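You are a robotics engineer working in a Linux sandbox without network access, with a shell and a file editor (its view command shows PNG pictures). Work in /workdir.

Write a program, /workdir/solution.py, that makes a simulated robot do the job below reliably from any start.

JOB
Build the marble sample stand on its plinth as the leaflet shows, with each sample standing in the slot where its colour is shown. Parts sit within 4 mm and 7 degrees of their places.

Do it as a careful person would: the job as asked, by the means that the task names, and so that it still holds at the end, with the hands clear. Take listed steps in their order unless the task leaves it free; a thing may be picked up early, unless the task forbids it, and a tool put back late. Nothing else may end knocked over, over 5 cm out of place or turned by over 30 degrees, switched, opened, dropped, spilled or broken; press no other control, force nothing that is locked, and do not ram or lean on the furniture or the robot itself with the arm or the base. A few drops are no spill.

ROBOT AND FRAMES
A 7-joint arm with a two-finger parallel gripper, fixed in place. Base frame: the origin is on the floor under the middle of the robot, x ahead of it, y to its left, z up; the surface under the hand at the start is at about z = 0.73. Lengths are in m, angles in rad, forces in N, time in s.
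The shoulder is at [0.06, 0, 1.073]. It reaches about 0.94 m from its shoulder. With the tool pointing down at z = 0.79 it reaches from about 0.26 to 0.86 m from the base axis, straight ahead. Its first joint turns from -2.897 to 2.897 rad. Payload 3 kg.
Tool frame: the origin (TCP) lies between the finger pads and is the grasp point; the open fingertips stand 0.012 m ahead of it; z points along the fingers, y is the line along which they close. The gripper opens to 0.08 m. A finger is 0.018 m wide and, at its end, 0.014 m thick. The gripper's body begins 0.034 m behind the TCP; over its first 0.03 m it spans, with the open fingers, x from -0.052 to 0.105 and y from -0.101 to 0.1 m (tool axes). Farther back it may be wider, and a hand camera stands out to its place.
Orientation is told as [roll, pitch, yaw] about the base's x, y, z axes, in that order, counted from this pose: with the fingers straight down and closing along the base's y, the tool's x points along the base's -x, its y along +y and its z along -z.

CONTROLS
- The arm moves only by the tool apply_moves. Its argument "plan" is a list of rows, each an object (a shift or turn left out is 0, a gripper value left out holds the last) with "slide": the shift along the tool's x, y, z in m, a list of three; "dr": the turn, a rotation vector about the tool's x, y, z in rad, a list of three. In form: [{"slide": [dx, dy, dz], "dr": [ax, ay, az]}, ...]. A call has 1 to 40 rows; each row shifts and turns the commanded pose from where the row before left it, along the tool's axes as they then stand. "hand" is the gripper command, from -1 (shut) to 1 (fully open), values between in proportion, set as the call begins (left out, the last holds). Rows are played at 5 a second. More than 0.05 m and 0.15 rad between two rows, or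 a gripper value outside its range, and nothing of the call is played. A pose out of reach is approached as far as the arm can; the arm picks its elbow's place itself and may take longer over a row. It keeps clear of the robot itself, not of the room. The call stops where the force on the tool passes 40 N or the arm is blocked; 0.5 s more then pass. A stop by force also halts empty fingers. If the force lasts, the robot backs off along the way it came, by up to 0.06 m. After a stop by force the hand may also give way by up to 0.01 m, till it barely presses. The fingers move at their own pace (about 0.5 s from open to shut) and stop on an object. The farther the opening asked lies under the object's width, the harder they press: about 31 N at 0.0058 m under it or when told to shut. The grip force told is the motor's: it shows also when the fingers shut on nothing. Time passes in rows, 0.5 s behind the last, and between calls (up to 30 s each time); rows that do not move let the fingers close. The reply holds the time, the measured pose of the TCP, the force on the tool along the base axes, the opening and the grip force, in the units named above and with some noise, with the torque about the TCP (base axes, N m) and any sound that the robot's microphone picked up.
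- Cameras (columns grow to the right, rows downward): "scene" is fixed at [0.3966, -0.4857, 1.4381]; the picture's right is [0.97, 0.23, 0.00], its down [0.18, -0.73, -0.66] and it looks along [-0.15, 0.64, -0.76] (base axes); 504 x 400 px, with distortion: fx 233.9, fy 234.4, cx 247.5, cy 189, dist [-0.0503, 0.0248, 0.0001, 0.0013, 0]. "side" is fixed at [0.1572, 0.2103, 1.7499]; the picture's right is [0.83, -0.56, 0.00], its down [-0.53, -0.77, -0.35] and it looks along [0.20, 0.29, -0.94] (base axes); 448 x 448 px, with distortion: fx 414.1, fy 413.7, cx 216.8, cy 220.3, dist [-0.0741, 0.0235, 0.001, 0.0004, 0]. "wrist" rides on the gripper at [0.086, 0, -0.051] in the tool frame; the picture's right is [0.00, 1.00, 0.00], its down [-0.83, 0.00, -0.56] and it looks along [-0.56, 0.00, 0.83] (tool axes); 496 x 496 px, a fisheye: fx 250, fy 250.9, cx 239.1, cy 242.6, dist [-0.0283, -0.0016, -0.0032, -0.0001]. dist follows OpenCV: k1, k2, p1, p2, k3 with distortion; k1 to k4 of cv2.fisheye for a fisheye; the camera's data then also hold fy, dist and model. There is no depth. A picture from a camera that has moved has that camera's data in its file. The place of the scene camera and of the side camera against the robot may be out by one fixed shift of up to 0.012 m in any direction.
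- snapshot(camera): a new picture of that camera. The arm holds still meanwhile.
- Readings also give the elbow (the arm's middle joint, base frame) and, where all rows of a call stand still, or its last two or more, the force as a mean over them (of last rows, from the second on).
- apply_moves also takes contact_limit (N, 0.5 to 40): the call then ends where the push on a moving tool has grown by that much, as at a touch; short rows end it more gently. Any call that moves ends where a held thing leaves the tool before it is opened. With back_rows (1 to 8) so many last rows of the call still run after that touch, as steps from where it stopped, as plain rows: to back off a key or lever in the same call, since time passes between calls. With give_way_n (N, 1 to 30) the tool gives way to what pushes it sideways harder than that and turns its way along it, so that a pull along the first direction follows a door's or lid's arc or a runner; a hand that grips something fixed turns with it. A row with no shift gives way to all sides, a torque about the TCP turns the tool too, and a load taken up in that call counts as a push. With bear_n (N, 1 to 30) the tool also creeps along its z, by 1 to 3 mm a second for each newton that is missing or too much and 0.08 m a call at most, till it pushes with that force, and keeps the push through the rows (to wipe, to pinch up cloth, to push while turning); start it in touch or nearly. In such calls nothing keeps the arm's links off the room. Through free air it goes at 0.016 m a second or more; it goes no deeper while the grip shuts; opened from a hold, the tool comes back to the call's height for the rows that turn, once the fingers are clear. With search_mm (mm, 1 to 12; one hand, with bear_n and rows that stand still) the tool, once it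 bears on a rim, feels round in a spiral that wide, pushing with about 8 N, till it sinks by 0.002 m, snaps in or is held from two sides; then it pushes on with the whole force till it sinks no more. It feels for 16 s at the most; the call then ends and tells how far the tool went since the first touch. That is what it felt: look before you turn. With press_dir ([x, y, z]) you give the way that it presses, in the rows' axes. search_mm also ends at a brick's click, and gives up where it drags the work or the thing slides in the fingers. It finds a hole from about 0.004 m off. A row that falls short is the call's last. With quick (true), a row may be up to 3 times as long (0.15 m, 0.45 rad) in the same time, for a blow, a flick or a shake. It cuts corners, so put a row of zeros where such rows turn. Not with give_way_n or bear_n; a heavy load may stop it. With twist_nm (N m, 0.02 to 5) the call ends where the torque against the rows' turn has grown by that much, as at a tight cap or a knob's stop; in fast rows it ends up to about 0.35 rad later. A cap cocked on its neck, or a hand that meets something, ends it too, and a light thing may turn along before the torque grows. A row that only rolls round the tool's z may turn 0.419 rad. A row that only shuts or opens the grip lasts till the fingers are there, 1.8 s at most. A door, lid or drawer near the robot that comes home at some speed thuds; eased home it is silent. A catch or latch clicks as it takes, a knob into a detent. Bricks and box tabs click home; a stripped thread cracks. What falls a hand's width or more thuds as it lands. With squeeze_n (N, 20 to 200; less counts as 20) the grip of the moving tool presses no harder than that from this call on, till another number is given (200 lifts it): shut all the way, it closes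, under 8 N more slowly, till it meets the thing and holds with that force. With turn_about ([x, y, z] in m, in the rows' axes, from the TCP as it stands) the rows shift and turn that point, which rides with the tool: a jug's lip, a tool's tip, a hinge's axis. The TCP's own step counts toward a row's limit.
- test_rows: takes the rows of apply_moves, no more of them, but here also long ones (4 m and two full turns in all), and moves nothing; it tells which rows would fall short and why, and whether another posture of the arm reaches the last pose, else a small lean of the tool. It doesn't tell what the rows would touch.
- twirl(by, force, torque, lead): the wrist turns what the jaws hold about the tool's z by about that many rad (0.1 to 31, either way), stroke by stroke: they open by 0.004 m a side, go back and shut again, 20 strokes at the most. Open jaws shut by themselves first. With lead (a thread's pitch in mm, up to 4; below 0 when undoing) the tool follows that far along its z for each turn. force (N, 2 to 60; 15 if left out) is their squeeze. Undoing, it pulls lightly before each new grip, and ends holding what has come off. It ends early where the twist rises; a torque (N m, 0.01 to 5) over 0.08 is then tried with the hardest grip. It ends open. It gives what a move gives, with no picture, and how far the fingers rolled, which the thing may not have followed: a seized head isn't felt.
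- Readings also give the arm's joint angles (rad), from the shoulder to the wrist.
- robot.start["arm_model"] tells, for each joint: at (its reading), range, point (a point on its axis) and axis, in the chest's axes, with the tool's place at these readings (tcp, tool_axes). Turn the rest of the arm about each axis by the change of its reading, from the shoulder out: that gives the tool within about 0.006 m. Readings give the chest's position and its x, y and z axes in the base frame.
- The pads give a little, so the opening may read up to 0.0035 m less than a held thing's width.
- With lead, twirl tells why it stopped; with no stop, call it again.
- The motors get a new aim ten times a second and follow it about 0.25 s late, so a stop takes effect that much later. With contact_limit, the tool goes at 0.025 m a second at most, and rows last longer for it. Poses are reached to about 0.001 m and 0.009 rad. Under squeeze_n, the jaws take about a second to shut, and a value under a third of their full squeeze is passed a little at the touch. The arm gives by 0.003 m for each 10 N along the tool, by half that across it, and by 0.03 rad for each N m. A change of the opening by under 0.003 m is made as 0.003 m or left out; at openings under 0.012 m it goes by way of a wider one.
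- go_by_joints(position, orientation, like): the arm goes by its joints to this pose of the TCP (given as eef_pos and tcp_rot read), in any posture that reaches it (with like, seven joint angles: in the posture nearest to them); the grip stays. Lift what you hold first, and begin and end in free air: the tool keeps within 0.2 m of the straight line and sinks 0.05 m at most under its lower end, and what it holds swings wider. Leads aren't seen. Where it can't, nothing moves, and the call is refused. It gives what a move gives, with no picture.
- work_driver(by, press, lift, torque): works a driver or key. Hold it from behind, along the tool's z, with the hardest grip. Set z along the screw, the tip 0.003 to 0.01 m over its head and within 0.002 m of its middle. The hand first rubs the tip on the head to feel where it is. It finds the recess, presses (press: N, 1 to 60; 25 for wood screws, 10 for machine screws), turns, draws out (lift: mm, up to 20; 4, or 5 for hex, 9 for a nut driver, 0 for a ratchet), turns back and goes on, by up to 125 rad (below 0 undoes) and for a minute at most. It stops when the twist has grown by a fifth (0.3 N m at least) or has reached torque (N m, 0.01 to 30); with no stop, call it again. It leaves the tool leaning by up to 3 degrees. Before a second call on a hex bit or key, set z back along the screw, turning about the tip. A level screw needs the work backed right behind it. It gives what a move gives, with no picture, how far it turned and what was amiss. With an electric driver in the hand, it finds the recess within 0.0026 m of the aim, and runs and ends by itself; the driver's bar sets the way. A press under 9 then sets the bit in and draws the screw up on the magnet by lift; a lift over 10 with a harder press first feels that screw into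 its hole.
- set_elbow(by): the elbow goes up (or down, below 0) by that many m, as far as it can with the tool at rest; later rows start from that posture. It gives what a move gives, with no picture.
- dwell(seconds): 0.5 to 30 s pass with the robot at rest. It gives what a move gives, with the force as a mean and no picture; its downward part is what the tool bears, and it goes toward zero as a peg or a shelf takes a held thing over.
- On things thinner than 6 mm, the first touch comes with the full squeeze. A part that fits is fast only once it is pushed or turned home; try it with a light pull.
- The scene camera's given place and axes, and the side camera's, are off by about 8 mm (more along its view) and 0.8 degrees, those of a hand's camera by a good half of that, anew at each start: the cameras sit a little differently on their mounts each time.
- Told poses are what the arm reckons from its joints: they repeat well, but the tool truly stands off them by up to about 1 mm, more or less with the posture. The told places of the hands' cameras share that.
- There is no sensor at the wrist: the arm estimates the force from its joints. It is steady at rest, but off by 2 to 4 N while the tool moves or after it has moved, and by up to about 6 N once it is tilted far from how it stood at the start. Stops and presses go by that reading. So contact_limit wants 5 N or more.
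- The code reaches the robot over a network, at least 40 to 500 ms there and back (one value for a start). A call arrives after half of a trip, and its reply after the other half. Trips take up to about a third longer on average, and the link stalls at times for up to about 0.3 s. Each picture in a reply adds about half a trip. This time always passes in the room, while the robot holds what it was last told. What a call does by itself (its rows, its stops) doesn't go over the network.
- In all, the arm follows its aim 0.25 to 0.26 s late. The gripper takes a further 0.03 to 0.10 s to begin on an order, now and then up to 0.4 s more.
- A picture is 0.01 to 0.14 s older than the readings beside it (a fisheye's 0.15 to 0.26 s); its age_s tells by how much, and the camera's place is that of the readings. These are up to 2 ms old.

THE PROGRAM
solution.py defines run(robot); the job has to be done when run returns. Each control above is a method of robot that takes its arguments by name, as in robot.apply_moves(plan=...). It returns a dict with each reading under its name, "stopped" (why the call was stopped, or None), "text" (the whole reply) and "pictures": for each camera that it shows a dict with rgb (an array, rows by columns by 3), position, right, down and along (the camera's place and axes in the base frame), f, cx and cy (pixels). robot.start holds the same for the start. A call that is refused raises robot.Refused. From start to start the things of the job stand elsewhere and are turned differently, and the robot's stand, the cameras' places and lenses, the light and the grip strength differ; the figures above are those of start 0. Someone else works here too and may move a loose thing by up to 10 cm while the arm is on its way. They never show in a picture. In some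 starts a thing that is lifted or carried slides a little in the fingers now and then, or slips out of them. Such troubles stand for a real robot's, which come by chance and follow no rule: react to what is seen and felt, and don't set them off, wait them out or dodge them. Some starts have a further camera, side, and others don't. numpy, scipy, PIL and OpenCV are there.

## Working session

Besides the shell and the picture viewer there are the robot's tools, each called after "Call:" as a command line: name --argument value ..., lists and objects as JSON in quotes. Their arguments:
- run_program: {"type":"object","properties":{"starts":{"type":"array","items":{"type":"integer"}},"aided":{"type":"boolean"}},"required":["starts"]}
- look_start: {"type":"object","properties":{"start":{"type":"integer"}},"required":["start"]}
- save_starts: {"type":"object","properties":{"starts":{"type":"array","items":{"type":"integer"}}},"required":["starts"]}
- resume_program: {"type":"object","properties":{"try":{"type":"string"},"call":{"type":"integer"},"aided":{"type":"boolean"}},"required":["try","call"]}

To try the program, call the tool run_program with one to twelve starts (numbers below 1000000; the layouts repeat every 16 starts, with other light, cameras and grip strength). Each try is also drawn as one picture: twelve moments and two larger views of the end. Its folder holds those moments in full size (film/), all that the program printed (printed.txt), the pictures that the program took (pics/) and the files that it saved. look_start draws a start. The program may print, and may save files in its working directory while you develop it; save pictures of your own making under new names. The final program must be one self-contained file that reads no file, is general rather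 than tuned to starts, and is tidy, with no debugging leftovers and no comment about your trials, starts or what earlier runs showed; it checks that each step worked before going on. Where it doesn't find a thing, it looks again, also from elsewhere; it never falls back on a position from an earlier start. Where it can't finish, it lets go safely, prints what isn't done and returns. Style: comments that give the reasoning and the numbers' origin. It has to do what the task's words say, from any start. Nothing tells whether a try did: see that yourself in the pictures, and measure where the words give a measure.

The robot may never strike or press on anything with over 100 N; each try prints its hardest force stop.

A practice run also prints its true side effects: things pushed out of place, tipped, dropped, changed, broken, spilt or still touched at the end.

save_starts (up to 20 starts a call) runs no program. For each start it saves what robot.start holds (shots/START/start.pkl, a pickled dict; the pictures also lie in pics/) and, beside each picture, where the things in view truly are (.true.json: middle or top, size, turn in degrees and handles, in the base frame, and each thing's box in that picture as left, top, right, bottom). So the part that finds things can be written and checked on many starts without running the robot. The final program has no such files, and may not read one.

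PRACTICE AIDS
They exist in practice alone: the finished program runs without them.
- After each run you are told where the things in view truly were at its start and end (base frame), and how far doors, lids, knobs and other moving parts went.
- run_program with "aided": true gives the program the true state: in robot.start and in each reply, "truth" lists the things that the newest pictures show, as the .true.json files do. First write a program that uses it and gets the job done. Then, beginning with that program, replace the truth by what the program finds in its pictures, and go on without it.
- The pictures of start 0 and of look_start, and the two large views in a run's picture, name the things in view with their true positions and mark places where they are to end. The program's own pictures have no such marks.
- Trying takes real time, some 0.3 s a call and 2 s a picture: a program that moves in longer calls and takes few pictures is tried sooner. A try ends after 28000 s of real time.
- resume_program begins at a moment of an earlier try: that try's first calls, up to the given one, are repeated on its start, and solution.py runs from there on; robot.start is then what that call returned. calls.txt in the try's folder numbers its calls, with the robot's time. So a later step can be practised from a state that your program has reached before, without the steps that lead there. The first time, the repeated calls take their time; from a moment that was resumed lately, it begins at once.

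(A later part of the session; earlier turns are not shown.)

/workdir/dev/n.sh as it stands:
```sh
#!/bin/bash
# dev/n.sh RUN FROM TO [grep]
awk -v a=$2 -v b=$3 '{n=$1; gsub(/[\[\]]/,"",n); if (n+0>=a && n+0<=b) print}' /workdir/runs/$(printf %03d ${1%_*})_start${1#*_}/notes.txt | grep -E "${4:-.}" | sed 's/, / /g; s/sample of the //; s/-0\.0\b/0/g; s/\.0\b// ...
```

Call:
run_program --starts '[116,117,118,119,120,121]' --aided true

```text
start 116: the program ran to its end; ended at 443 s after 273 calls; force stops 0; side effects: none; picture: runs/020_start116/film.png
truly, at the start (base frame, m): stepped cheek middle [0.761, -0.191, 0.823], turned -94.0 degrees; stepped cheek middle [0.756, -0.257, 0.823], turned -94.0 degrees; slotted rail middle [0.513, -0.161, 0.742], turned 2.0 degrees; slotted rail middle [0.512, -0.35, 0.742], turned 1.0 degrees; header sign middle [0.744, 0.29, 0.759], turned -104.0 degrees; black marble sample middle [0.633, 0.317, 0.761], turned -104.0 degrees; yellow marble sample middle [0.666, 0.224, 0.761], turned -104.0 degrees; green marble sample middle [0.706, 0.384, 0.761], turned -104.0 degrees; red marble sample middle [0.686, 0.304, 0.761], turned -104.0 degrees; white marble sample middle [0.56, 0.251, 0.761], turned -104.0 degrees; blue marble sample middle [0.579, 0.331, 0.761], turned -104.0 degrees; brown marble sample middle [0.613, 0.238, 0.761], turned -104.0 degrees; pink marble sample middle [0.599, 0.41, 0.761], turned -104.0 degrees; grey marble sample middle [0.653, 0.397, 0.761], turned -104.0 degrees; cheek holder middle [0.759, -0.224, 0.742], turned -94.0 degrees
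truly, at the end (base frame, m): stepped cheek middle [0.667, 0.104, 0.823], turned -90.0 degrees; stepped cheek middle [0.667, -0.104, 0.823], turned -90.0 degrees; slotted rail middle [0.681, 0.0, 0.824], turned 90.0 degrees; slotted rail middle [0.635, 0.0, 0.782], turned 90.0 degrees; header sign middle [0.714, 0.0, 0.903], turned -90.0 degrees; black marble sample middle [0.633, 0.317, 0.761], turned -104.0 degrees; yellow marble sample middle [0.666, 0.224, 0.761], turned -104.0 degrees; green marble sample middle [0.706, 0.384, 0.761], turned -104.0 degrees; red marble sample middle [0.686, 0.304, 0.761], turned -104.0 degrees; white marble sample middle [0.56, 0.251, 0.761], turned -104.0 degrees; blue marble sample middle [0.579, 0.331, 0.761], turned -104.0 degrees; brown marble sample middle [0.613, 0.238, 0.761], turned -104.0 degrees; pink marble sample middle [0.599, 0.41, 0.761], turned -104.0 degrees; grey marble sample middle [0.653, 0.397, 0.761], turned -104.0 degrees; stand plinth middle [0.648, 0.0, 0.741], turned -90.0 degrees; cheek holder middle [0.759, -0.224, 0.742], turned -94.0 degrees
The header: the arm was stopped on its way (dev drop: the held thing left the tool).
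The header: it doesn't show in the fingers.
dev: done

start 117: the program ran to its end; ended at 289 s after 178 calls; force stops 0; side effects: none; picture: runs/020_start117/film.png
truly, at the start (base frame, m): stepped cheek middle [0.744, -0.223, 0.823], turned -77.0 degrees; stepped cheek middle [0.759, -0.287, 0.823], turned -77.0 degrees; slotted rail middle [0.564, -0.319, 0.742], turned -63.0 degrees; slotted rail middle [0.369, -0.05, 0.742], turned 73.0 degrees; header sign middle [0.647, 0.289, 0.759], turned -97.0 degrees; black marble sample middle [0.533, 0.303, 0.761], turned -97.0 degrees; yellow marble sample middle [0.577, 0.215, 0.761], turned -97.0 degrees; green marble sample middle [0.597, 0.378, 0.761], turned -97.0 degrees; red marble sample middle [0.587, 0.296, 0.761], turned -97.0 degrees; white marble sample middle [0.468, 0.228, 0.761], turned -97.0 degrees; blue marble sample middle [0.478, 0.31, 0.761], turned -97.0 degrees; brown marble sample middle [0.523, 0.222, 0.761], turned -97.0 degrees; pink marble sample middle [0.488, 0.391, 0.761], turned -97.0 degrees; grey marble sample middle [0.543, 0.384, 0.761], turned -97.0 degrees; sample holder middle [0.563, 0.299, 0.739], turned -97.0 degrees; white marble tile middle [0.532, 0.517, 0.737], turned -94.0 degrees
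truly, at the end (base frame, m): stepped cheek middle [0.668, 0.104, 0.823], turned -90.0 degrees; stepped cheek middle [0.668, -0.104, 0.823], turned -90.0 degrees; slotted rail middle [0.682, 0.0, 0.824], turned 90.0 degrees; slotted rail middle [0.636, 0.0, 0.782], turned 90.0 degrees; header sign middle [0.715, 0.0, 0.903], turned -90.0 degrees; black marble sample middle [0.533, 0.303, 0.761], turned -97.0 degrees; yellow marble sample middle [0.577, 0.215, 0.761], turned -97.0 degrees; green marble sample middle [0.597, 0.378, 0.761], turned -97.0 degrees; red marble sample middle [0.587, 0.296, 0.761], turned -97.0 degrees; white marble sample middle [0.468, 0.228, 0.761], turned -97.0 degrees; blue marble sample middle [0.478, 0.31, 0.761], turned -97.0 degrees; brown marble sample middle [0.523, 0.222, 0.761], turned -97.0 degrees; pink marble sample middle [0.488, 0.391, 0.761], turned -97.0 degrees; grey marble sample middle [0.543, 0.384, 0.761], turned -97.0 degrees; stand plinth middle [0.648, 0.0, 0.741], turned -90.0 degrees; cheek holder middle [0.751, -0.255, 0.742], turned -77.0 degrees
The header: the arm was stopped on its way (dev drop: the held thing left the tool).
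dev: done

start 118: the program ran to its end; ended at 350 s after 183 calls; force stops 0; side effects: none; picture: runs/020_start118/film.png
truly, at the start (base frame, m): stepped cheek middle [0.695, 0.362, 0.823], turned -53.0 degrees; stepped cheek middle [0.735, 0.31, 0.823], turned -53.0 degrees; slotted rail middle [0.527, 0.16, 0.742], turned 62.0 degrees; slotted rail middle [0.788, 0.259, 0.742], turned 45.0 degrees; header sign middle [0.37, 0.74, 0.759], turned -48.0 degrees; black marble sample middle [0.285, 0.662, 0.761], turned -48.0 degrees; yellow marble sample middle [0.381, 0.638, 0.761], turned -48.0 degrees; green marble sample middle [0.271, 0.76, 0.761], turned -48.0 degrees; red marble sample middle [0.326, 0.699, 0.761], turned -48.0 degrees; white marble sample middle [0.299, 0.565, 0.761], turned -48.0 degrees; blue marble sample middle [0.244, 0.625, 0.761], turned -48.0 degrees; brown marble sample middle [0.34, 0.602, 0.761], turned -48.0 degrees; pink marble sample middle [0.189, 0.686, 0.761], turned -48.0 degrees; grey marble sample middle [0.23, 0.723, 0.761], turned -48.0 degrees; sample holder middle [0.307, 0.682, 0.739], turned -48.0 degrees; white marble tile middle [0.082, 0.742, 0.737], turned -49.0 degrees
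truly, at the end (base frame, m): stepped cheek middle [0.47, 0.546, 0.823], turned -45.0 degrees; stepped cheek middle [0.616, 0.398, 0.823], turned -45.0 degrees; slotted rail middle [0.52, 0.45, 0.782], turned 135.0 degrees; slotted rail middle [0.553, 0.482, 0.824], turned 135.0 degrees; header sign middle [0.391, 0.756, 0.746], turned -47.0 degrees; black marble sample middle [0.285, 0.662, 0.761], turned -48.0 degrees; yellow marble sample middle [0.381, 0.638, 0.761], turned -48.0 degrees; green marble sample middle [0.27, 0.76, 0.761], turned -48.0 degrees; red marble sample middle [0.326, 0.699, 0.761], turned -48.0 degrees; white marble sample middle [0.299, 0.564, 0.761], turned -48.0 degrees; blue marble sample middle [0.244, 0.625, 0.761], turned -48.0 degrees; brown marble sample middle [0.34, 0.601, 0.761], turned -48.0 degrees; pink marble sample middle [0.189, 0.686, 0.761], turned -48.0 degrees; grey marble sample middle [0.23, 0.723, 0.761], turned -48.0 degrees; stand plinth middle [0.529, 0.458, 0.741], turned -45.0 degrees; sample holder middle [0.307, 0.682, 0.739], turned -48.0 degrees
The header: the arm was stopped on its way (dev drop: the held thing left the tool).
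The header: it can't be found.
The header: it can't be found.
Stopped, since the header could not be put in. Not in place: header, left sample of the front row, right sample of the front row, centre sample of the front row, left sample of the middle row, right sample of the middle row, centre sample of the middle row, left sample of the back row, right sample of the back row, centre sample of the back row.

start 119: the program ran to its end; ended at 408 s after 190 calls; force stops 0; side effects: none; picture: runs/020_start119/film.png
truly, at the start (base frame, m): stepped cheek middle [0.733, 0.453, 0.823], turned -49.0 degrees; stepped cheek middle [0.777, 0.403, 0.823], turned -49.0 degrees; slotted rail middle [0.495, 0.212, 0.742], turned -18.0 degrees; slotted rail middle [0.69, 0.274, 0.742], turned -57.0 degrees; header sign middle [0.265, 0.714, 0.759], turned -41.0 degrees; black marble sample middle [0.189, 0.627, 0.761], turned -41.0 degrees; yellow marble sample middle [0.287, 0.614, 0.761], turned -41.0 degrees; green marble sample middle [0.164, 0.723, 0.761], turned -41.0 degrees; red marble sample middle [0.225, 0.669, 0.761], turned -41.0 degrees; white marble sample middle [0.214, 0.532, 0.761], turned -41.0 degrees; blue marble sample middle [0.153, 0.586, 0.761], turned -41.0 degrees; brown marble sample middle [0.25, 0.573, 0.761], turned -41.0 degrees; pink marble sample middle [0.091, 0.641, 0.761], turned -41.0 degrees; grey marble sample middle [0.128, 0.682, 0.761], turned -41.0 degrees; stand plinth middle [0.494, 0.494, 0.741], turned -45.0 degrees
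truly, at the end (base frame, m): stepped cheek middle [0.434, 0.581, 0.823], turned -45.0 degrees; stepped cheek middle [0.581, 0.434, 0.823], turned -45.0 degrees; slotted rail middle [0.485, 0.485, 0.782], turned -45.0 degrees; slotted rail middle [0.517, 0.517, 0.824], turned -45.0 degrees; header sign middle [0.541, 0.54, 0.903], turned -45.0 degrees; black marble sample middle [0.189, 0.627, 0.761], turned -41.0 degrees; yellow marble sample middle [0.287, 0.614, 0.761], turned -41.0 degrees; green marble sample middle [0.164, 0.723, 0.761], turned -41.0 degrees; red marble sample middle [0.225, 0.669, 0.761], turned -41.0 degrees; white marble sample middle [0.214, 0.532, 0.761], turned -41.0 degrees; blue marble sample middle [0.153, 0.586, 0.761], turned -41.0 degrees; brown marble sample middle [0.25, 0.573, 0.761], turned -41.0 degrees; pink marble sample middle [0.091, 0.641, 0.761], turned -41.0 degrees; grey marble sample middle [0.128, 0.682, 0.761], turned -41.0 degrees; stand plinth middle [0.494, 0.494, 0.741], turned -45.0 degrees; cheek holder middle [0.755, 0.428, 0.742], turned -49.0 degrees
The header: the arm was stopped on its way (dev drop: the held thing left the tool).
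The header: it is not where it was.
The header: it is not where it was.
The header: it is not where it was.
dev: done

start 120: the program ran to its end; ended at 474 s after 217 calls; force stops 0; side effects: none; picture: runs/020_start120/film.png
truly, at the start (base frame, m): stepped cheek middle [0.812, 0.38, 0.823], turned -48.0 degrees; stepped cheek middle [0.856, 0.331, 0.823], turned -48.0 degrees; slotted rail middle [0.62, 0.171, 0.742], turned 141.0 degrees; slotted rail middle [0.754, 0.202, 0.742], turned -36.0 degrees; header sign middle [0.412, 0.669, 0.759], turned -48.0 degrees; black marble sample middle [0.327, 0.591, 0.761], turned -48.0 degrees; yellow marble sample middle [0.423, 0.568, 0.761], turned -48.0 degrees; green marble sample middle [0.312, 0.689, 0.761], turned -48.0 degrees; red marble sample middle [0.367, 0.628, 0.761], turned -48.0 degrees; white marble sample middle [0.342, 0.493, 0.761], turned -48.0 degrees; blue marble sample middle [0.286, 0.554, 0.761], turned -48.0 degrees; brown marble sample middle [0.382, 0.531, 0.761], turned -48.0 degrees; pink marble sample middle [0.231, 0.614, 0.761], turned -48.0 degrees; grey marble sample middle [0.271, 0.652, 0.761], turned -48.0 degrees; stand plinth middle [0.6, 0.458, 0.741], turned -45.0 degrees; sample holder middle [0.349, 0.611, 0.739], turned -48.0 degrees
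truly, at the end (base frame, m): stepped cheek middle [0.54, 0.545, 0.823], turned -45.0 degrees; stepped cheek middle [0.687, 0.398, 0.823], turned -45.0 degrees; slotted rail middle [0.591, 0.449, 0.782], turned 135.0 degrees; slotted rail middle [0.623, 0.482, 0.824], turned -45.0 degrees; header sign middle [0.647, 0.505, 0.903], turned -45.0 degrees; black marble sample middle [0.327, 0.591, 0.761], turned -48.0 degrees; yellow marble sample middle [0.423, 0.568, 0.761], turned -48.0 degrees; green marble sample middle [0.312, 0.689, 0.761], turned -48.0 degrees; red marble sample middle [0.367, 0.628, 0.761], turned -48.0 degrees; white marble sample middle [0.341, 0.493, 0.761], turned -48.0 degrees; blue marble sample middle [0.286, 0.554, 0.761], turned -48.0 degrees; brown marble sample middle [0.382, 0.531, 0.761], turned -48.0 degrees; pink marble sample middle [0.231, 0.614, 0.761], turned -48.0 degrees; grey marble sample middle [0.271, 0.652, 0.761], turned -48.0 degrees; stand plinth middle [0.6, 0.458, 0.741], turned -45.0 degrees; cheek holder middle [0.834, 0.355, 0.742], turned -48.0 degrees
The header: the arm was stopped on its way (dev drop: the held thing left the tool).
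The header: the hand met something on its way down.
The header: the hand met something on its way down.
The header: the hand met something on its way down.
dev: done

start 121: the program ran to its end; ended at 271 s after 169 calls; force stops 0; side effects: none; picture: runs/020_start121/film.png
truly, at the start (base frame, m): stepped cheek middle [0.809, -0.176, 0.823], turned -91.0 degrees; stepped cheek middle [0.808, -0.242, 0.823], turned -91.0 degrees; slotted rail middle [0.386, -0.285, 0.742], turned -44.0 degrees; slotted rail middle [0.626, -0.273, 0.742], turned -97.0 degrees; header sign middle [0.704, 0.331, 0.759], turned -85.0 degrees; black marble sample middle [0.59, 0.321, 0.761], turned -85.0 degrees; yellow marble sample middle [0.652, 0.244, 0.761], turned -85.0 degrees; green marble sample middle [0.637, 0.408, 0.761], turned -85.0 degrees; red marble sample middle [0.645, 0.326, 0.761], turned -85.0 degrees; white marble sample middle [0.542, 0.234, 0.761], turned -85.0 degrees; blue marble sample middle [0.535, 0.316, 0.761], turned -85.0 degrees; brown marble sample middle [0.597, 0.239, 0.761], turned -85.0 degrees; pink marble sample middle [0.528, 0.398, 0.761], turned -85.0 degrees; grey marble sample middle [0.582, 0.403, 0.761], turned -85.0 degrees; stand plinth middle [0.648, 0.0, 0.741], turned -90.0 degrees
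truly, at the end (base frame, m): stepped cheek middle [0.668, 0.104, 0.823], turned -90.0 degrees; stepped cheek middle [0.668, -0.104, 0.823], turned -90.0 degrees; slotted rail middle [0.637, 0.0, 0.782], turned 90.0 degrees; slotted rail middle [0.682, 0.0, 0.824], turned -90.0 degrees; header sign middle [0.715, 0.001, 0.903], turned -90.0 degrees; black marble sample middle [0.59, 0.321, 0.761], turned -85.0 degrees; yellow marble sample middle [0.652, 0.244, 0.761], turned -85.0 degrees; green marble sample middle [0.637, 0.408, 0.761], turned -85.0 degrees; red marble sample middle [0.645, 0.326, 0.761], turned -85.0 degrees; white marble sample middle [0.542, 0.234, 0.761], turned -85.0 degrees; blue marble sample middle [0.535, 0.316, 0.761], turned -85.0 degrees; brown marble sample middle [0.597, 0.239, 0.761], turned -85.0 degrees; pink marble sample middle [0.528, 0.398, 0.761], turned -85.0 degrees; grey marble sample middle [0.582, 0.403, 0.761], turned -85.0 degrees; stand plinth middle [0.648, 0.0, 0.741], turned -90.0 degrees; cheek holder middle [0.808, -0.208, 0.742], turned -91.0 degrees
The header: the arm was stopped on its way (dev drop: the held thing left the tool).
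dev: done
```

```bash
cd /workdir; python dev/spots.py 020 | cut -c10-; for s in 116 119 120; do echo == $s; W=140 dev/n.sh 20_$s 0 999 'DROP|TROUBLE|set down|Trace|grip header|down header' | grep -v 'dev drop'; done
```

```text
116 152 header 3 OK  2.6 m0.34 ([0.745, 0.29, 0.759], -104.0, 0) tilt 0 rack 8s
116 240 header 3 WRONG 4.5 m0.39 ([0.486, 0.002, 0.753], -90.0, 0) tilt 0 None 9s
117 152 header 3 OK  2.1 m0.34 ([0.647, 0.288, 0.759], -97.0, 0) tilt 0 rack 8s
118 144 header 3 MISS 93.3 m0.25 ([0.391, 0.756, 0.746], -47.0, 126) tilt 3 None 8s
118 166 header 3 MISS 93.3 m0.25 ([0.391, 0.756, 0.746], -47.0, 126) tilt 3 None 8s
119 134 header 3 WRONG 3.6 m0.43 ([0.268, 0.715, 0.759], -41.0, 11) tilt 0 rack 8s
119 144 header 3 OK  2.9 m0.44 ([0.268, 0.715, 0.759], -41.0, 11) tilt 0 rack 8s
119 154 header 3 OK  2.9 m0.44 ([0.268, 0.715, 0.759], -41.0, 11) tilt 0 rack 8s
119 164 header 3 WRONG 3.4 m0.44 ([0.268, 0.715, 0.759], -41.0, 11) tilt 0 rack 8s
120 144 header 3 WRONG 4.3 m0.36 ([0.414, 0.67, 0.759], -48.0, 10) tilt 0 rack 8s
120 157 header 3 WRONG 3.6 m0.35 ([0.414, 0.67, 0.759], -48.0, 11) tilt 0 rack 9s
120 170 header 3 WRONG 4.0 m0.36 ([0.414, 0.67, 0.759], -48.0, 11) tilt 0 rack 8s
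120 183 header 3 OK  2.2 m0.34 ([0.412, 0.667, 0.759], -48.0, 0) tilt 0 rack 8s
121 138 header 3 OK  2.9 m0.31 ([0.705, 0.332, 0.759], -85.0, 0) tilt 0 rack 8s
== 116
[132] grip header 0 [45 0 36 0 0 180] 0 0 [0.63 0.78 -0.98] False
[143] DROP header carry 28.32 4 [745.56 290.49 932.88 -0.07 -0.11 -104.09]
[152] grip header 0 [45 0 36 0 0 180] 0 0 [0.64 0.78 -0.98] False
[179] down header True [9.5 12.5] [0 0] [1.9 0.9 1.6]
[198] down header True [3.69 21.34] [0.7 0] [0.3 1.5 2.5]
[213] down header True [10.75 12.32] [-0.7 0] [3.3 -1.2 2.6]
[228] TROUBLE header it doesn't show in the fingers stopped in row 12: the force on the tool changed by as much  5.6
[231] set down 0.49 True
[240] grip header 0.67 [45 0 36 15.69 0 179.32] 0 0 [0.36 0.24 -1.79] False
[267] down header False [-0.95 0.02] [0 0] [4.2 1.8 6.3]
== 119
[114] grip header 0 [45 0 36 0 0 180] 0 0 [0.64 0.79 -1.18] False
[125] DROP header carry 47.03 2 [264.86 714.19 857.34 -0.04 0.18 -41.82]
[134] grip header 0.67 [45 0 36 15.69 0 179.32] 0 0 [0.63 0.69 -1.26] False
[137] TROUBLE header it is not where it was  17.8
[144] grip header 0 [45 0 36 0 0 180] 0 0 [0.64 0.79 -1.18] False
[147] TROUBLE header it is not where it was  18
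[154] grip header 1 [45 0 36 23.49 0 178.46] 0 0 [0.63 0.64 -1.3] False
[157] TROUBLE header it is not where it was  18
[164] grip header 1 [45 0 36 -23.49 0 178.46] 0 0 [0.67 0.99 -1.1] False
[187] down header False [0.12 -0.79] [0 0] [-1.7 -1.2 6.5]
== 120
[124] grip header 0.8 [25 0 36 0 0 180] 0 0 [0.66 0.87 -1.26] False
[135] DROP header carry 22.85 3 [410.3 667.18 894.56 0.27 0.07 -48.01]
[144] grip header 1 [45 0 36 -23.49 0 178.46] 0 0 [0.68 1 -1.19] False
[148] TROUBLE header the hand met something on its way down stopped in row 10: the force on the tool changed by as much  17.8
[157] grip header 0.8 [25 0 36 0 0 180] 0 0 [0.66 0.86 -1.26] False
[161] TROUBLE header the hand met something on its way down stopped in row 9: the force on the tool changed by as much a 18.1
[170] grip header 1.8 [0 0 36 0 0 180] 0 0 [0.67 0.89 -1.22] False
[174] TROUBLE header the hand met something on its way down stopped in row 9: the force on the tool changed by as much a 18.1
[183] grip header 1.47 [25 0 36 15.69 0 179.32] 0 0 [0.66 0.78 -1.33] False
[214] down header False [1.39 0.32] [0 0] [-0.8 2.9 5.2]
```

```bash
cd /workdir && ls && wc -l src/* && cat build.py && cat dev/drop.sh
```

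```text
build.py
dev
old
pics
runs
shots
solution.py
src
start0
truthtab.py
  216 src/a_geom.py
   61 src/b_view.py
  181 src/c_fit.py
  281 src/d_find.py
  173 src/e_arm.py
  285 src/f_plan.py
  293 src/g_bench.py
  372 src/h_job.py
 1862 total
"""python build.py dev [extra.py] | final"""
import glob,sys,re
src=''.join(open(f).read() for f in sorted(glob.glob('/workdir/src/[a-y]_*.py')))
if sys.argv[1]=='dev':
    for f in sys.argv[2:]: src+='\n'+open(f).read()
    src+=open('/workdir/dev/harness.py').read()
else:
    src=re.sub(r'(?m)^ *note\(.*\n','',src)
    assert 'note(' not in src
compile(src,'solution.py','exec')
open('/workdir/solution.py','w').write(src)
print(len(src.splitlines()),'lines')
#!/bin/bash
# dev/drop.sh '([0,1],1,.3,1)'
cd /workdir; python - "$1" <<'P'
import sys
open('/tmp/x_drop.py','w').write(open('dev/x_drop.py').read().replace('%s',sys.argv[1],1))
P
python build.py dev /tmp/x_drop.py
```

```bash
cd /workdir && cat src/a_geom.py src/b_view.py src/c_fit.py
```

```text
from contextlib import suppress
from functools import cache
from itertools import compress, islice

import numpy as np
import cv2
from scipy.optimize import least_squares, linear_sum_assignment
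from scipy.spatial.transform import Rotation

# Poses are 4x4 matrices in metres; figures of the parts are written in millimetres.
MM = 1e-3
DEG = np.pi / 180
X, Y, Z = np.eye(3)
HERE = np.eye(4)


class Trouble(Exception):
    """A step did not go as planned."""


def shift(x=0.0, y=0.0, z=0.0):
    pose = np.eye(4)
    pose[:3, 3] = x, y, z
    return pose


def turn(vector):
    pose = np.eye(4)
    pose[:3, :3] = Rotation.from_rotvec(vector).as_matrix()
    return pose


def step(six):
    """The pose made of a shift and a rotation vector."""
    return shift(*six[:3]) @ turn(six[3:])


def as_six(pose):
    return np.r_[pose[:3, 3], Rotation.from_matrix(pose[:3, :3]).as_rotvec()]


def inv(pose):
    out = np.eye(4)
    out[:3, :3] = pose[:3, :3].T
    out[:3, 3] = -pose[:3, :3].T @ pose[:3, 3]
    return out


def apply(pose, points):
    return points @ pose[:3, :3].T + pose[:3, 3]


def raised(pose, height):
    return shift(z=height) @ pose


def level(pose):
    """The same pose with its z axis upright."""
    return shift(*pose[:3, 3]) @ turn(Z * heading(pose))


def wrap(angle):
    return (angle + np.pi) % (2 * np.pi) - np.pi


def heading(pose):
    return np.arctan2(pose[1, 0], pose[0, 0])


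def spread(low, high, spacing):
    """The middles of equal pieces of an interval that are no longer than spacing."""
    n = max(1, int(np.ceil((high - low) / spacing)))
    return low + (np.arange(n) + 0.5) * (high - low) / n


def all_round(degrees, spacing):
    return np.arange(0, degrees, spacing) * DEG


def lattice(*axes):
    return np.stack(np.meshgrid(*axes, indexing="ij"), -1).reshape(-1, len(axes))


def skin(boxes, spacing):
    """Points all over the surfaces of boxes, corners and edges included."""
    out = []
    for box in boxes:
        points = lattice(*[np.linspace(a, b, int(np.ceil((b - a) / spacing)) + 1) for a, b in box])
        out.append(points[(np.isclose(points, box[:, 0]) | np.isclose(points, box[:, 1])).any(1)])
    return np.vstack(out)


def distance(boxes, points):
    """Signed distance of each point from the nearest of the boxes."""
    off = np.abs(points[:, None] - boxes.mean(2)) - 0.5 * (boxes[..., 1] - boxes[..., 0])
    return (np.linalg.norm(np.maximum(off, 0), axis=2) + np.minimum(off.max(2), 0)).min(1)


def entry(boxes, eye, rays, margin=0.0):
    """At how many times its length each ray from the eye enters the boxes, grown by margin."""
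    rays = np.where(np.abs(rays) < 1e-9, 1e-9, rays)[:, None]
    a, b = (boxes[..., 0] - margin - eye) / rays, (boxes[..., 1] + margin - eye) / rays
    enter, leave = np.minimum(a, b).max(2), np.maximum(a, b).min(2)
    return np.where((enter < leave) & (leave > 0), enter, np.inf).min(1)


def hidden(boxes, eye, points, margin):
    return entry(boxes, eye, points - eye, margin) < 1


def boxes_mm(rows):
    return np.array(rows, float).reshape(-1, 3, 2) * MM


class Shape:
    """Boxes (x0, x1, y0, y1, z0, z1 in mm) less cut-outs, with the edges that a picture shows."""

    def __init__(self, solids, cuts=(), piece=6 * MM, rounding=0.3 * MM):
        self.solids, self.cuts, self.rounding = boxes_mm(solids), boxes_mm(cuts), rounding
        self.bounds = np.c_[self.solids[..., 0].min(0), self.solids[..., 1].max(0)]
        self.centre, self.corners = self.bounds.mean(1), lattice(*self.bounds)
        self.skin = skin(self.solids, 6 * MM)
        self.core = skin(self.solids + np.array([2 * MM, -2 * MM]), 8 * MM)
        planes = [np.unique(np.r_[self.solids, self.cuts][:, a].round(6)) for a in range(3)]
        cells = lattice(*[0.5 * (p[1:] + p[:-1]) for p in planes])
        full = distance(self.solids, cells) < 0
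        if len(self.cuts):
            full &= distance(self.cuts, cells) > 0
        full = np.pad(full.reshape([len(p) - 1 for p in planes]), 1)
        # An outer edge runs where just one of the four cells round a grid line is solid. Short
        # edges get four pieces too: they alone tell where a part is along its length.
        pieces = []
        for a, b, c in ((0, 1, 2), (1, 2, 0), (2, 0, 1)):
            grid = full.transpose(a, b, c)
            for j, k in np.ndindex(len(planes[b]), len(planes[c])):
                four = grid[:, j:j + 2, k:k + 2].reshape(-1, 4)
                kind = np.where(four.sum(1) == 1, four.argmax(1), -1)
                ends = np.flatnonzero(np.diff(kind))
                for first, last in zip(ends[:-1], ends[1:]):
                    if kind[last] < 0:
                        continue
                    e = np.eye(3)
                    low, high = planes[a][first] + MM, planes[a][last] - MM
                    middles = spread(low, high, np.clip((high - low) / 3.9, MM, piece))
                    for m in middles:
                        pieces.append((m * e[a] + planes[b][j] * e[b] + planes[c][k] * e[c],
                                       e[a] * (high - low) / len(middles),
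                                       e[b] * (1 - 2 * (kind[last] // 2)),
                                       e[c] * (1 - 2 * (kind[last] % 2))))
        pieces = np.array(pieces)
        self.middle, self.run, self.faces = pieces[:, 0], pieces[:, 1], pieces[:, 2:]
        # The rim of a cut-out is told apart, since the dark side of it is known.
        self.rim = (distance(self.cuts, self.middle) < 1e-6 if len(self.cuts)
                    else np.zeros(len(pieces), bool))


def centred(x, y, half_x, half_y, z0, z1):
    return x - half_x, x + half_x, y - half_y, y + half_y, z0, z1


# The kit, as measured in close pictures. In each part's frame x runs to the right, y to the
# back and z up, as the part stands in the finished stand. Every joint has 1.5 mm of play.
PITCH = 62          # from one sample slot to the next
CHEEK_X, CHEEK_Y = 104, 20      # the plinth's long slots
FRONT_Y = -58       # the plinth's row of sample slots
CHEEK_DEPTH, SAMPLE_DEPTH = 16, 12      # of their slots
SEATS = ((-32, 40), (14, 82))   # y and floor of the rail seats in a cheek, each 12 deep
FORK = (46, 156)    # y and floor of the fork in a cheek's post
RAIL_NOTCH, HEADER_NOTCH = 6, 12        # depth of the notches by which they straddle the cheeks

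# Plinth, rail and the two holders have their origin in the middle of their top.
PLINTH = Shape([centred(0, 0, 125, 88, -22, 0)],
               [centred(s * CHEEK_X, CHEEK_Y, 6.75, 56.75, -CHEEK_DEPTH, 0) for s in (-1, 1)]
               + [centred(k * PITCH, FRONT_Y, 25.75, 6.75, -SAMPLE_DEPTH, 0) for k in (-1, 0, 1)])
RAIL = Shape([centred(0, 0, 120, 14, -24, 0)],
             [centred(k * PITCH, 0, 25.75, 6.75, -SAMPLE_DEPTH, 0) for k in (-1, 0, 1)]
             + [centred(s * CHEEK_X, 0, 6.75, 14, -24, RAIL_NOTCH - 24) for s in (-1, 1)])
RACK = Shape([centred(0, 0, 130, 105, -18, 0)], piece=10 * MM)
CHEEK_HOLDER = Shape([centred(0, 0, 60, 70, -24, 0)],
                     [centred(x, 0, 6.75, 56.75, -18, 0) for x in (-33, 33)], piece=8 * MM)
# Cheek, header and sample have theirs in the middle of their foot.
CHEEK = Shape([(-6, 6) + yz for yz in (
    (-56, 56, 0, 40), (-56, -46.75, 0, 52), (-17.25, 56, 0, 52), (-8.5, 56, 0, 82),
    (-8.5, -0.75, 0, 94), (28.75, 56, 0, 94), (36, 56, 0, 156), (36, 42.25, 0, 174),
    (49.75, 56, 0, 174))])
HEADER = Shape([centred(0, 0, 120, 3, 0, 46)],
               [centred(s * CHEEK_X, 0, 6.75, 3, 0, HEADER_NOTCH) for s in (-1, 1)])
SAMPLE = Shape([centred(0, 0, 25, 6, 0, 50)], piece=4 * MM, rounding=1.2 * MM)
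# The leaflet is an A3 sheet; its origin is the middle of its lower edge, and z runs up the sheet.
LEAFLET = Shape([(-210, 210, 0, 2, 0, 297)], piece=15 * MM)
LEAFLET_LEAN = 30 * DEG

# Where the parts stand in their holders as they are delivered.
CHEEKS_HELD = [shift(x * MM, 0, -18 * MM) for x in (-33, 33)]
SAMPLES_HELD = [shift(x * MM, y * MM, -12 * MM) for y in (-85, -30, 25) for x in (-82, 0, 82)]
HEADER_HELD = shift(0, 85 * MM, -12 * MM)

# The hand in the tool frame: the body in three tiers, a housing on one side, the camera's stalk
# and the camera on the other.
HAND_BODY = boxes_mm([(-19, 19, -102, 102, -55, -35), (-24, 24, -104, 104, -80, -55),
                      (-32, 32, -104, 104, -130, -80), (-53, -19, -15, 15, -90, -46),
                      (-48, 48, -48, 48, -230, -130)])
HAND_CAMERA = boxes_mm([(25, 80, -7, 7, -102, -68), (72, 104, -15, 15, -92, -49),
                        (104, 117, -15, 15, -92, -58)])
DOWN = np.diag([-1.0, 1.0, -1.0, 1.0])      # the tool's axes at zero roll, pitch and yaw
# The wrist camera's nominal place in the tool frame (columns: right, down, along).
MOUNT = np.array([[0, -0.8265, -0.5629, 0.0862], [1, 0, 0, 0.0005],
                  [0, -0.5629, 0.8265, -0.0511], [0, 0, 0, 1]])


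def fingers(opening):
    """The boxes of both fingers: the tip, the slanting shank in two steps, and the carriage."""
    w = opening / MM / 2
    one = [(-9, 9, w, w + 15, -9, 12), (-10, 10, w + 4, w + 21, -19, -9),
           (-11, 11, w + 6, w + 27, -26, -19), (-11, 11, w + 4, w + 27, -37, -26)]
    return boxes_mm(one + [(a, b, -d, -c, e, f) for a, b, c, d, e, f in one])


class View:
    """One picture of the wrist camera, with the hand's pose and opening when it was taken."""

    def __init__(self, picture, opening, mount_error, mount=MOUNT):
        told = np.eye(4)
        u, _, vt = np.linalg.svd(np.c_[picture["right"], picture["down"], picture["along"]])
        told[:3, :3], told[:3, 3] = u @ vt, picture["position"]
        self.told, self.hand_boxes = told, np.r_[HAND_BODY[:3], fingers(opening)]
        self.hand = told @ inv(mount)
        self.camera = told @ mount_error
        self.focal = np.array([picture["f"], picture.get("fy", picture["f"])])
        self.centre = np.array([picture["cx"], picture["cy"]])
        self.dist = np.asarray(picture["dist"], float)
        self.rgb = np.asarray(picture["rgb"], np.float32)
        # The lens blurs light, not pixel values, so edges lie true only with the gamma undone.
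        self.light = (self.rgb / 255) ** 2.2

    def bent(self, angle):
        """OpenCV's fisheye model: how many focal lengths off the centre a ray's picture lies."""
        a2, k = angle * angle, self.dist
        return angle * (1 + a2 * (k[0] + a2 * (k[1] + a2 * (k[2] + a2 * k[3]))))

    def pixels(self, points):
        local = apply(inv(self.camera), points)
        radius = np.hypot(local[..., 0], local[..., 1]) + 1e-12
        bent = self.bent(np.minimum(np.arctan2(radius, local[..., 2]), 1.5))
        return local[..., :2] * (bent / radius)[..., None] * self.focal + self.centre

    def rays(self, pixels):
        """The directions in which pixels look."""
        flat, angles = (pixels - self.centre) / self.focal, np.linspace(0, 1.3, 200)
        radius = np.linalg.norm(flat, axis=1) + 1e-12
        angle = np.interp(radius, self.bent(angles), angles)
        return np.c_[flat * (np.sin(angle) / radius)[:, None], np.cos(angle)] @ self.camera[:3, :3].T

    def inside(self, pixels, border=6):
        """Whether pixels lie in the picture and in the lens's circle (1.02 focal lengths)."""
        size = np.array(self.rgb.shape[1::-1]) - 1
        return ((np.linalg.norm(pixels - self.centre, axis=-1) < 1.02 * self.focal[0] - border)
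                & (pixels > border).all(-1) & (pixels < size - border).all(-1))

    def open_to(self, points, things=(), margin=1.2 * MM):
        """Whether points can be seen past the hand and past things, given as (shape, pose)."""
        seen = self.inside(self.pixels(points))
        for boxes, pose in [(self.hand_boxes, self.hand)] + [(s.solids, p) for s, p in things]:
            if seen.any():
                back = inv(pose)
                eye = apply(back, self.camera[:3, 3])
                seen[seen] = ~hidden(boxes, eye, apply(back, points[seen]), margin)
        return seen


def sample_image(image, pixels, smooth=cv2.INTER_LINEAR):
    flat = pixels.reshape(-1, 2).astype(np.float32)
    count = len(flat)
    # remap wants a map of under 32767 rows and columns.
    flat = np.pad(flat, ((0, 1024 - count % 1024), (0, 0))).reshape(-1, 1024, 2)
    out = cv2.remap(image, flat, None, smooth, borderMode=cv2.BORDER_REPLICATE)
    return out.reshape((-1,) + image.shape[2:])[:count].reshape(pixels.shape[:-1] + image.shape[2:])


TINT = 0.3      # how far shade and reflected light change a thing's tint


def log_light(light):
    """Contrast is a ratio, so that it doesn't depend on the lamps; 0.006 stands for the grain."""
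    return np.log(light.clip(0) + 0.006)


def tint_of(logs):
    return logs - logs.mean(-1, keepdims=True)


class Edges:
    """The edge pieces of posed shapes that a view should show, and the edges found beside each."""

    PEAKS = 6       # candidates kept for each piece

    def __init__(self, view, parts, others, reach, tint=None):
        eye, columns = view.camera[:3, 3], []
        for k, (shape, pose) in enumerate(parts):
            local_eye = apply(inv(pose), eye)
            toward = np.einsum("nfk,nk->nf", shape.faces, local_eye - shape.middle)
            facing = toward > 0
            keep = facing.any(1) & ~hidden(shape.solids, local_eye, shape.middle, -0.2 * MM)
            keep[keep] = view.open_to(apply(pose, shape.middle[keep]),
                                      list(parts[:k]) + list(parts[k + 1:]) + list(others))
            # Across the rim of a slot in a top face, the slot's side is the darker one.
            out = shape.faces.sum(1)
            dark = (out - Z) * (shape.rim & (out[:, 2] > 0))[:, None]
            # Edges are rounded: an outline is where the ray grazes that, a crease is its middle.
            shares = np.where(facing.all(1, keepdims=True), 1, np.abs(toward[:, ::-1]))
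            shares /= np.linalg.norm(shares, axis=1, keepdims=True)
            middle = shape.middle + shape.rounding * ((shares[..., None] * shape.faces).sum(1) - out)
            columns.append([apply(pose, middle[keep]), np.abs(shape.run[keep]).argmax(1)]
                           + [v[keep] @ pose[:3, :3].T for v in (shape.run, dark, out)])
        middle, way, run, dark, out = map(np.concatenate, zip(*columns))
        along = view.pixels(middle + run / 2) - view.pixels(middle - run / 2)
        length = np.linalg.norm(along, axis=1)
        keep = length > 0.5
        self.view, self.points, self.way = view, middle[keep], way[keep]
        self.weight = np.minimum(length[keep] / 6, 1)
        self.pixels, along = view.pixels(self.points), along[keep]
        self.normal = np.c_[-along[:, 1], along[:, 0]] / length[keep, None]
        sides = [np.sign(((view.pixels(self.points + v[keep] * MM) - self.pixels)
                          * self.normal).sum(1)) for v in (dark, out)]
        self.find_peaks(along, *sides, reach, tint)

    def find_peaks(self, along, dark_side, out_side, reach, tint):
        offsets = np.arange(-np.ceil(reach) - 6, np.ceil(reach) + 6.01, 0.5)
        spots = (self.pixels[:, None, None] + offsets[:, None, None] * self.normal[:, None, None]
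                 + spread(-0.5, 0.5, 0.25)[:, None] * along[:, None, None])
        light = sample_image(self.view.light, spots, cv2.INTER_CUBIC).mean(2)
        logs = log_light(light)

        def at(profile, px):
            return profile[:, 12 + int(2 * px):][:, :len(offsets) - 24]

        before, here, after = (np.linalg.norm(at(light, px + 1) - at(light, px - 1), axis=2)
                               for px in (-0.5, 0, 0.5))
        place = offsets[12:-12] + 0.25 * (before - after) / np.minimum(before - 2 * here + after, -1e-9)
        jump = at(logs, 1.5) - at(logs, -1.5)
        contrast = jump.mean(2) ** 2 + 4 * (tint_of(jump) ** 2).sum(2)
        quality = (here > before) * (here >= after) * contrast / (contrast + 0.3 ** 2)
        quality *= jump.mean(2) * dark_side[:, None] <= 0
        quality *= self.view.inside(at(spots, 0)[:, :, 0], 3)
        if tint is not None:
            # An edge of the thing itself has its tint on the inner side, if need be past a gleam.
            inner = [np.where(out_side[:, None, None] > 0, at(logs, -px), at(logs, px))
                     for px in (3, 6)]
            quality /= 1 + (np.linalg.norm(tint_of(np.array(inner)) - tint, axis=3).min(0) / TINT) ** 4
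        best = np.argsort(-quality, axis=1)[:, :self.PEAKS]
        self.quality = np.take_along_axis(quality, best, 1)
        self.place = np.where(self.quality > 0, np.take_along_axis(place, best, 1), 0)

    def offsets(self, move):
        """How far across itself each piece goes in the picture if the shapes move (px)."""
        return ((self.view.pixels(apply(move, self.points)) - self.pixels) * self.normal).sum(1)

    def slopes(self, frame):
        """The same for each of the six small shifts and turns of frame."""
        back = inv(frame)
        return np.stack([self.offsets(frame @ step(six) @ back) for six in 1e-5 * np.eye(6)], 1) / 1e-5


def agreement(place, quality, offsets, width):
    """For each piece, how well its best candidate matches the offset, and where that one lies."""
    miss = place - offsets[:, None]
    match = quality / (1 + (miss / width) ** 2) ** 2
    best = match.argmax(1)[:, None]
    return np.take_along_axis(match, best, 1)[:, 0], np.take_along_axis(miss, best, 1)[:, 0]


def merit_of(found, sought):
    """The share of edges found. A rail that has moved along itself still shows all its long edges,
    so half of the merit goes by the weakest of a shape's three directions."""
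    shares = [found[way] / sought[way] for way in range(3) if sought[way] >= 3.5]
    return (found.sum(0) / max(sought.sum(), 10) + np.min(shares or [0], 0)) / 2


class Fit:
    """Moves posed shapes, as one body, until their edges lie on those in the views.

    sigma says how far the body may be off, as shifts along and turns about the axes of frame.
    span gives the same as ranges (three of them at most) that are first tried out on a grid
    round start. The result is `move`, to be put before the poses, and `merit`, from 0 to 1.
    """

    NOISE = 0.6     # px for each piece: twice the scatter, as neighbouring pieces err alike

    def __init__(self, views, parts, frame, sigma, others=(), span=None, start=(0,) * 6, tint=None):
        self.views, self.parts, self.others, self.frame = views, parts, others, frame
        self.sigma, self.tint = np.maximum(sigma, 1e-7), tint
        self.six = np.array(start, float)
        if span is not None:
            self.search(np.asarray(span, float))
        for widths in ((2.5, 1.8, 1.3), (1.0, 0.8, 0.8)):
            self.refine(widths)
        self.pose = self.move @ frame

    @property
    def move(self):
        return step(as_six(self.frame @ step(self.six) @ inv(self.frame)))

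    def measure(self, reach):
        parts = [(shape, self.move @ pose) for shape, pose in self.parts]
        self.edges = [Edges(view, parts, self.others, reach, self.tint) for view in self.views]
        self.way = np.concatenate([edges.way for edges in self.edges])
        slopes = [edges.slopes(self.move @ self.frame) for edges in self.edges]
        return [np.concatenate(rows) for rows in (
            slopes, [e.place for e in self.edges], [e.quality for e in self.edges],
            [e.weight for e in self.edges])]

    def search(self, span):
        travel = np.abs(self.measure(1)[0]) * span
        ways = [travel[self.way == way] for way in range(3) if (self.way == way).sum() >= 4]
        if not ways:
            return
        # The grid is as fine as 1.2 px for most pieces of each direction, but has 25 steps a side
        # at most.
        travel = np.max([np.percentile(way, 75, axis=0) for way in ways], 0)
        reach = min(max(np.percentile(way.sum(1), 75) for way in ways) + 2, 45)
        counts = np.minimum(np.ceil(travel / 1.2), 12).astype(int)
        grid = lattice(*[np.linspace(-s, s, 2 * n + 1) if n else [0] for s, n in zip(span, counts)])
        width = max(1.2, (travel / np.maximum(counts, 1)).max())
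        slopes, place, quality, weight = self.measure(reach)
        bins = np.arange(-np.ceil(reach), np.ceil(reach) + 0.01, 0.5)
        table = (quality[:, None] / (1 + ((place[:, None] - bins[:, None]) / width) ** 2) ** 2).max(2)
        table[:, [0, -1]] = 0
        found = np.zeros((3, len(grid)))
        for row, slope, share, way in zip(table, slopes, weight, self.way):
            bin_of = np.rint((grid @ slope - bins[0]) * 2).astype(int).clip(0, len(bins) - 1)
            found[way] += share * row[bin_of]
        score = merit_of(found, np.bincount(self.way, weight, 3))
        # Among equally good matches the one nearest to the guess wins.
        score *= 1 - 0.04 * ((grid / np.maximum(span, 1e-9)) ** 2).sum(1)
        self.six = as_six(step(self.six) @ step(grid[score.argmax()]))

    def refine(self, widths):
        slopes, place, quality, weight = self.measure(2 * widths[0] + 1)
        change, prior = np.zeros(6), np.diag(self.sigma ** -2.0)
        for width in np.repeat(widths, 2):
            match, miss = agreement(place, quality, slopes @ change, width)
            pull = slopes.T * (match * weight / self.NOISE ** 2)
            self.cover = np.linalg.inv(pull @ slopes + prior)
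            change += self.cover @ (pull @ miss - prior @ (self.six + change))
        self.six = as_six(step(self.six) @ step(change))
        match = agreement(place, quality, slopes @ change, 1.5)[0]
        sought, found = np.bincount(self.way, weight, 3), np.bincount(self.way, match * weight, 3)
        self.count, self.support = sought.sum(), found.sum() / max(sought.sum(), 10)
        self.merit = merit_of(found, sought)


def loose(across, up, tilt, yaw):
    """A sigma or span in mm and degrees, for a frame whose z points up."""
    return np.array([across * MM, across * MM, up * MM, tilt * DEG, tilt * DEG, yaw * DEG])


def best_fit(fits):
    return max(fits, key=lambda fit: fit.merit)
```

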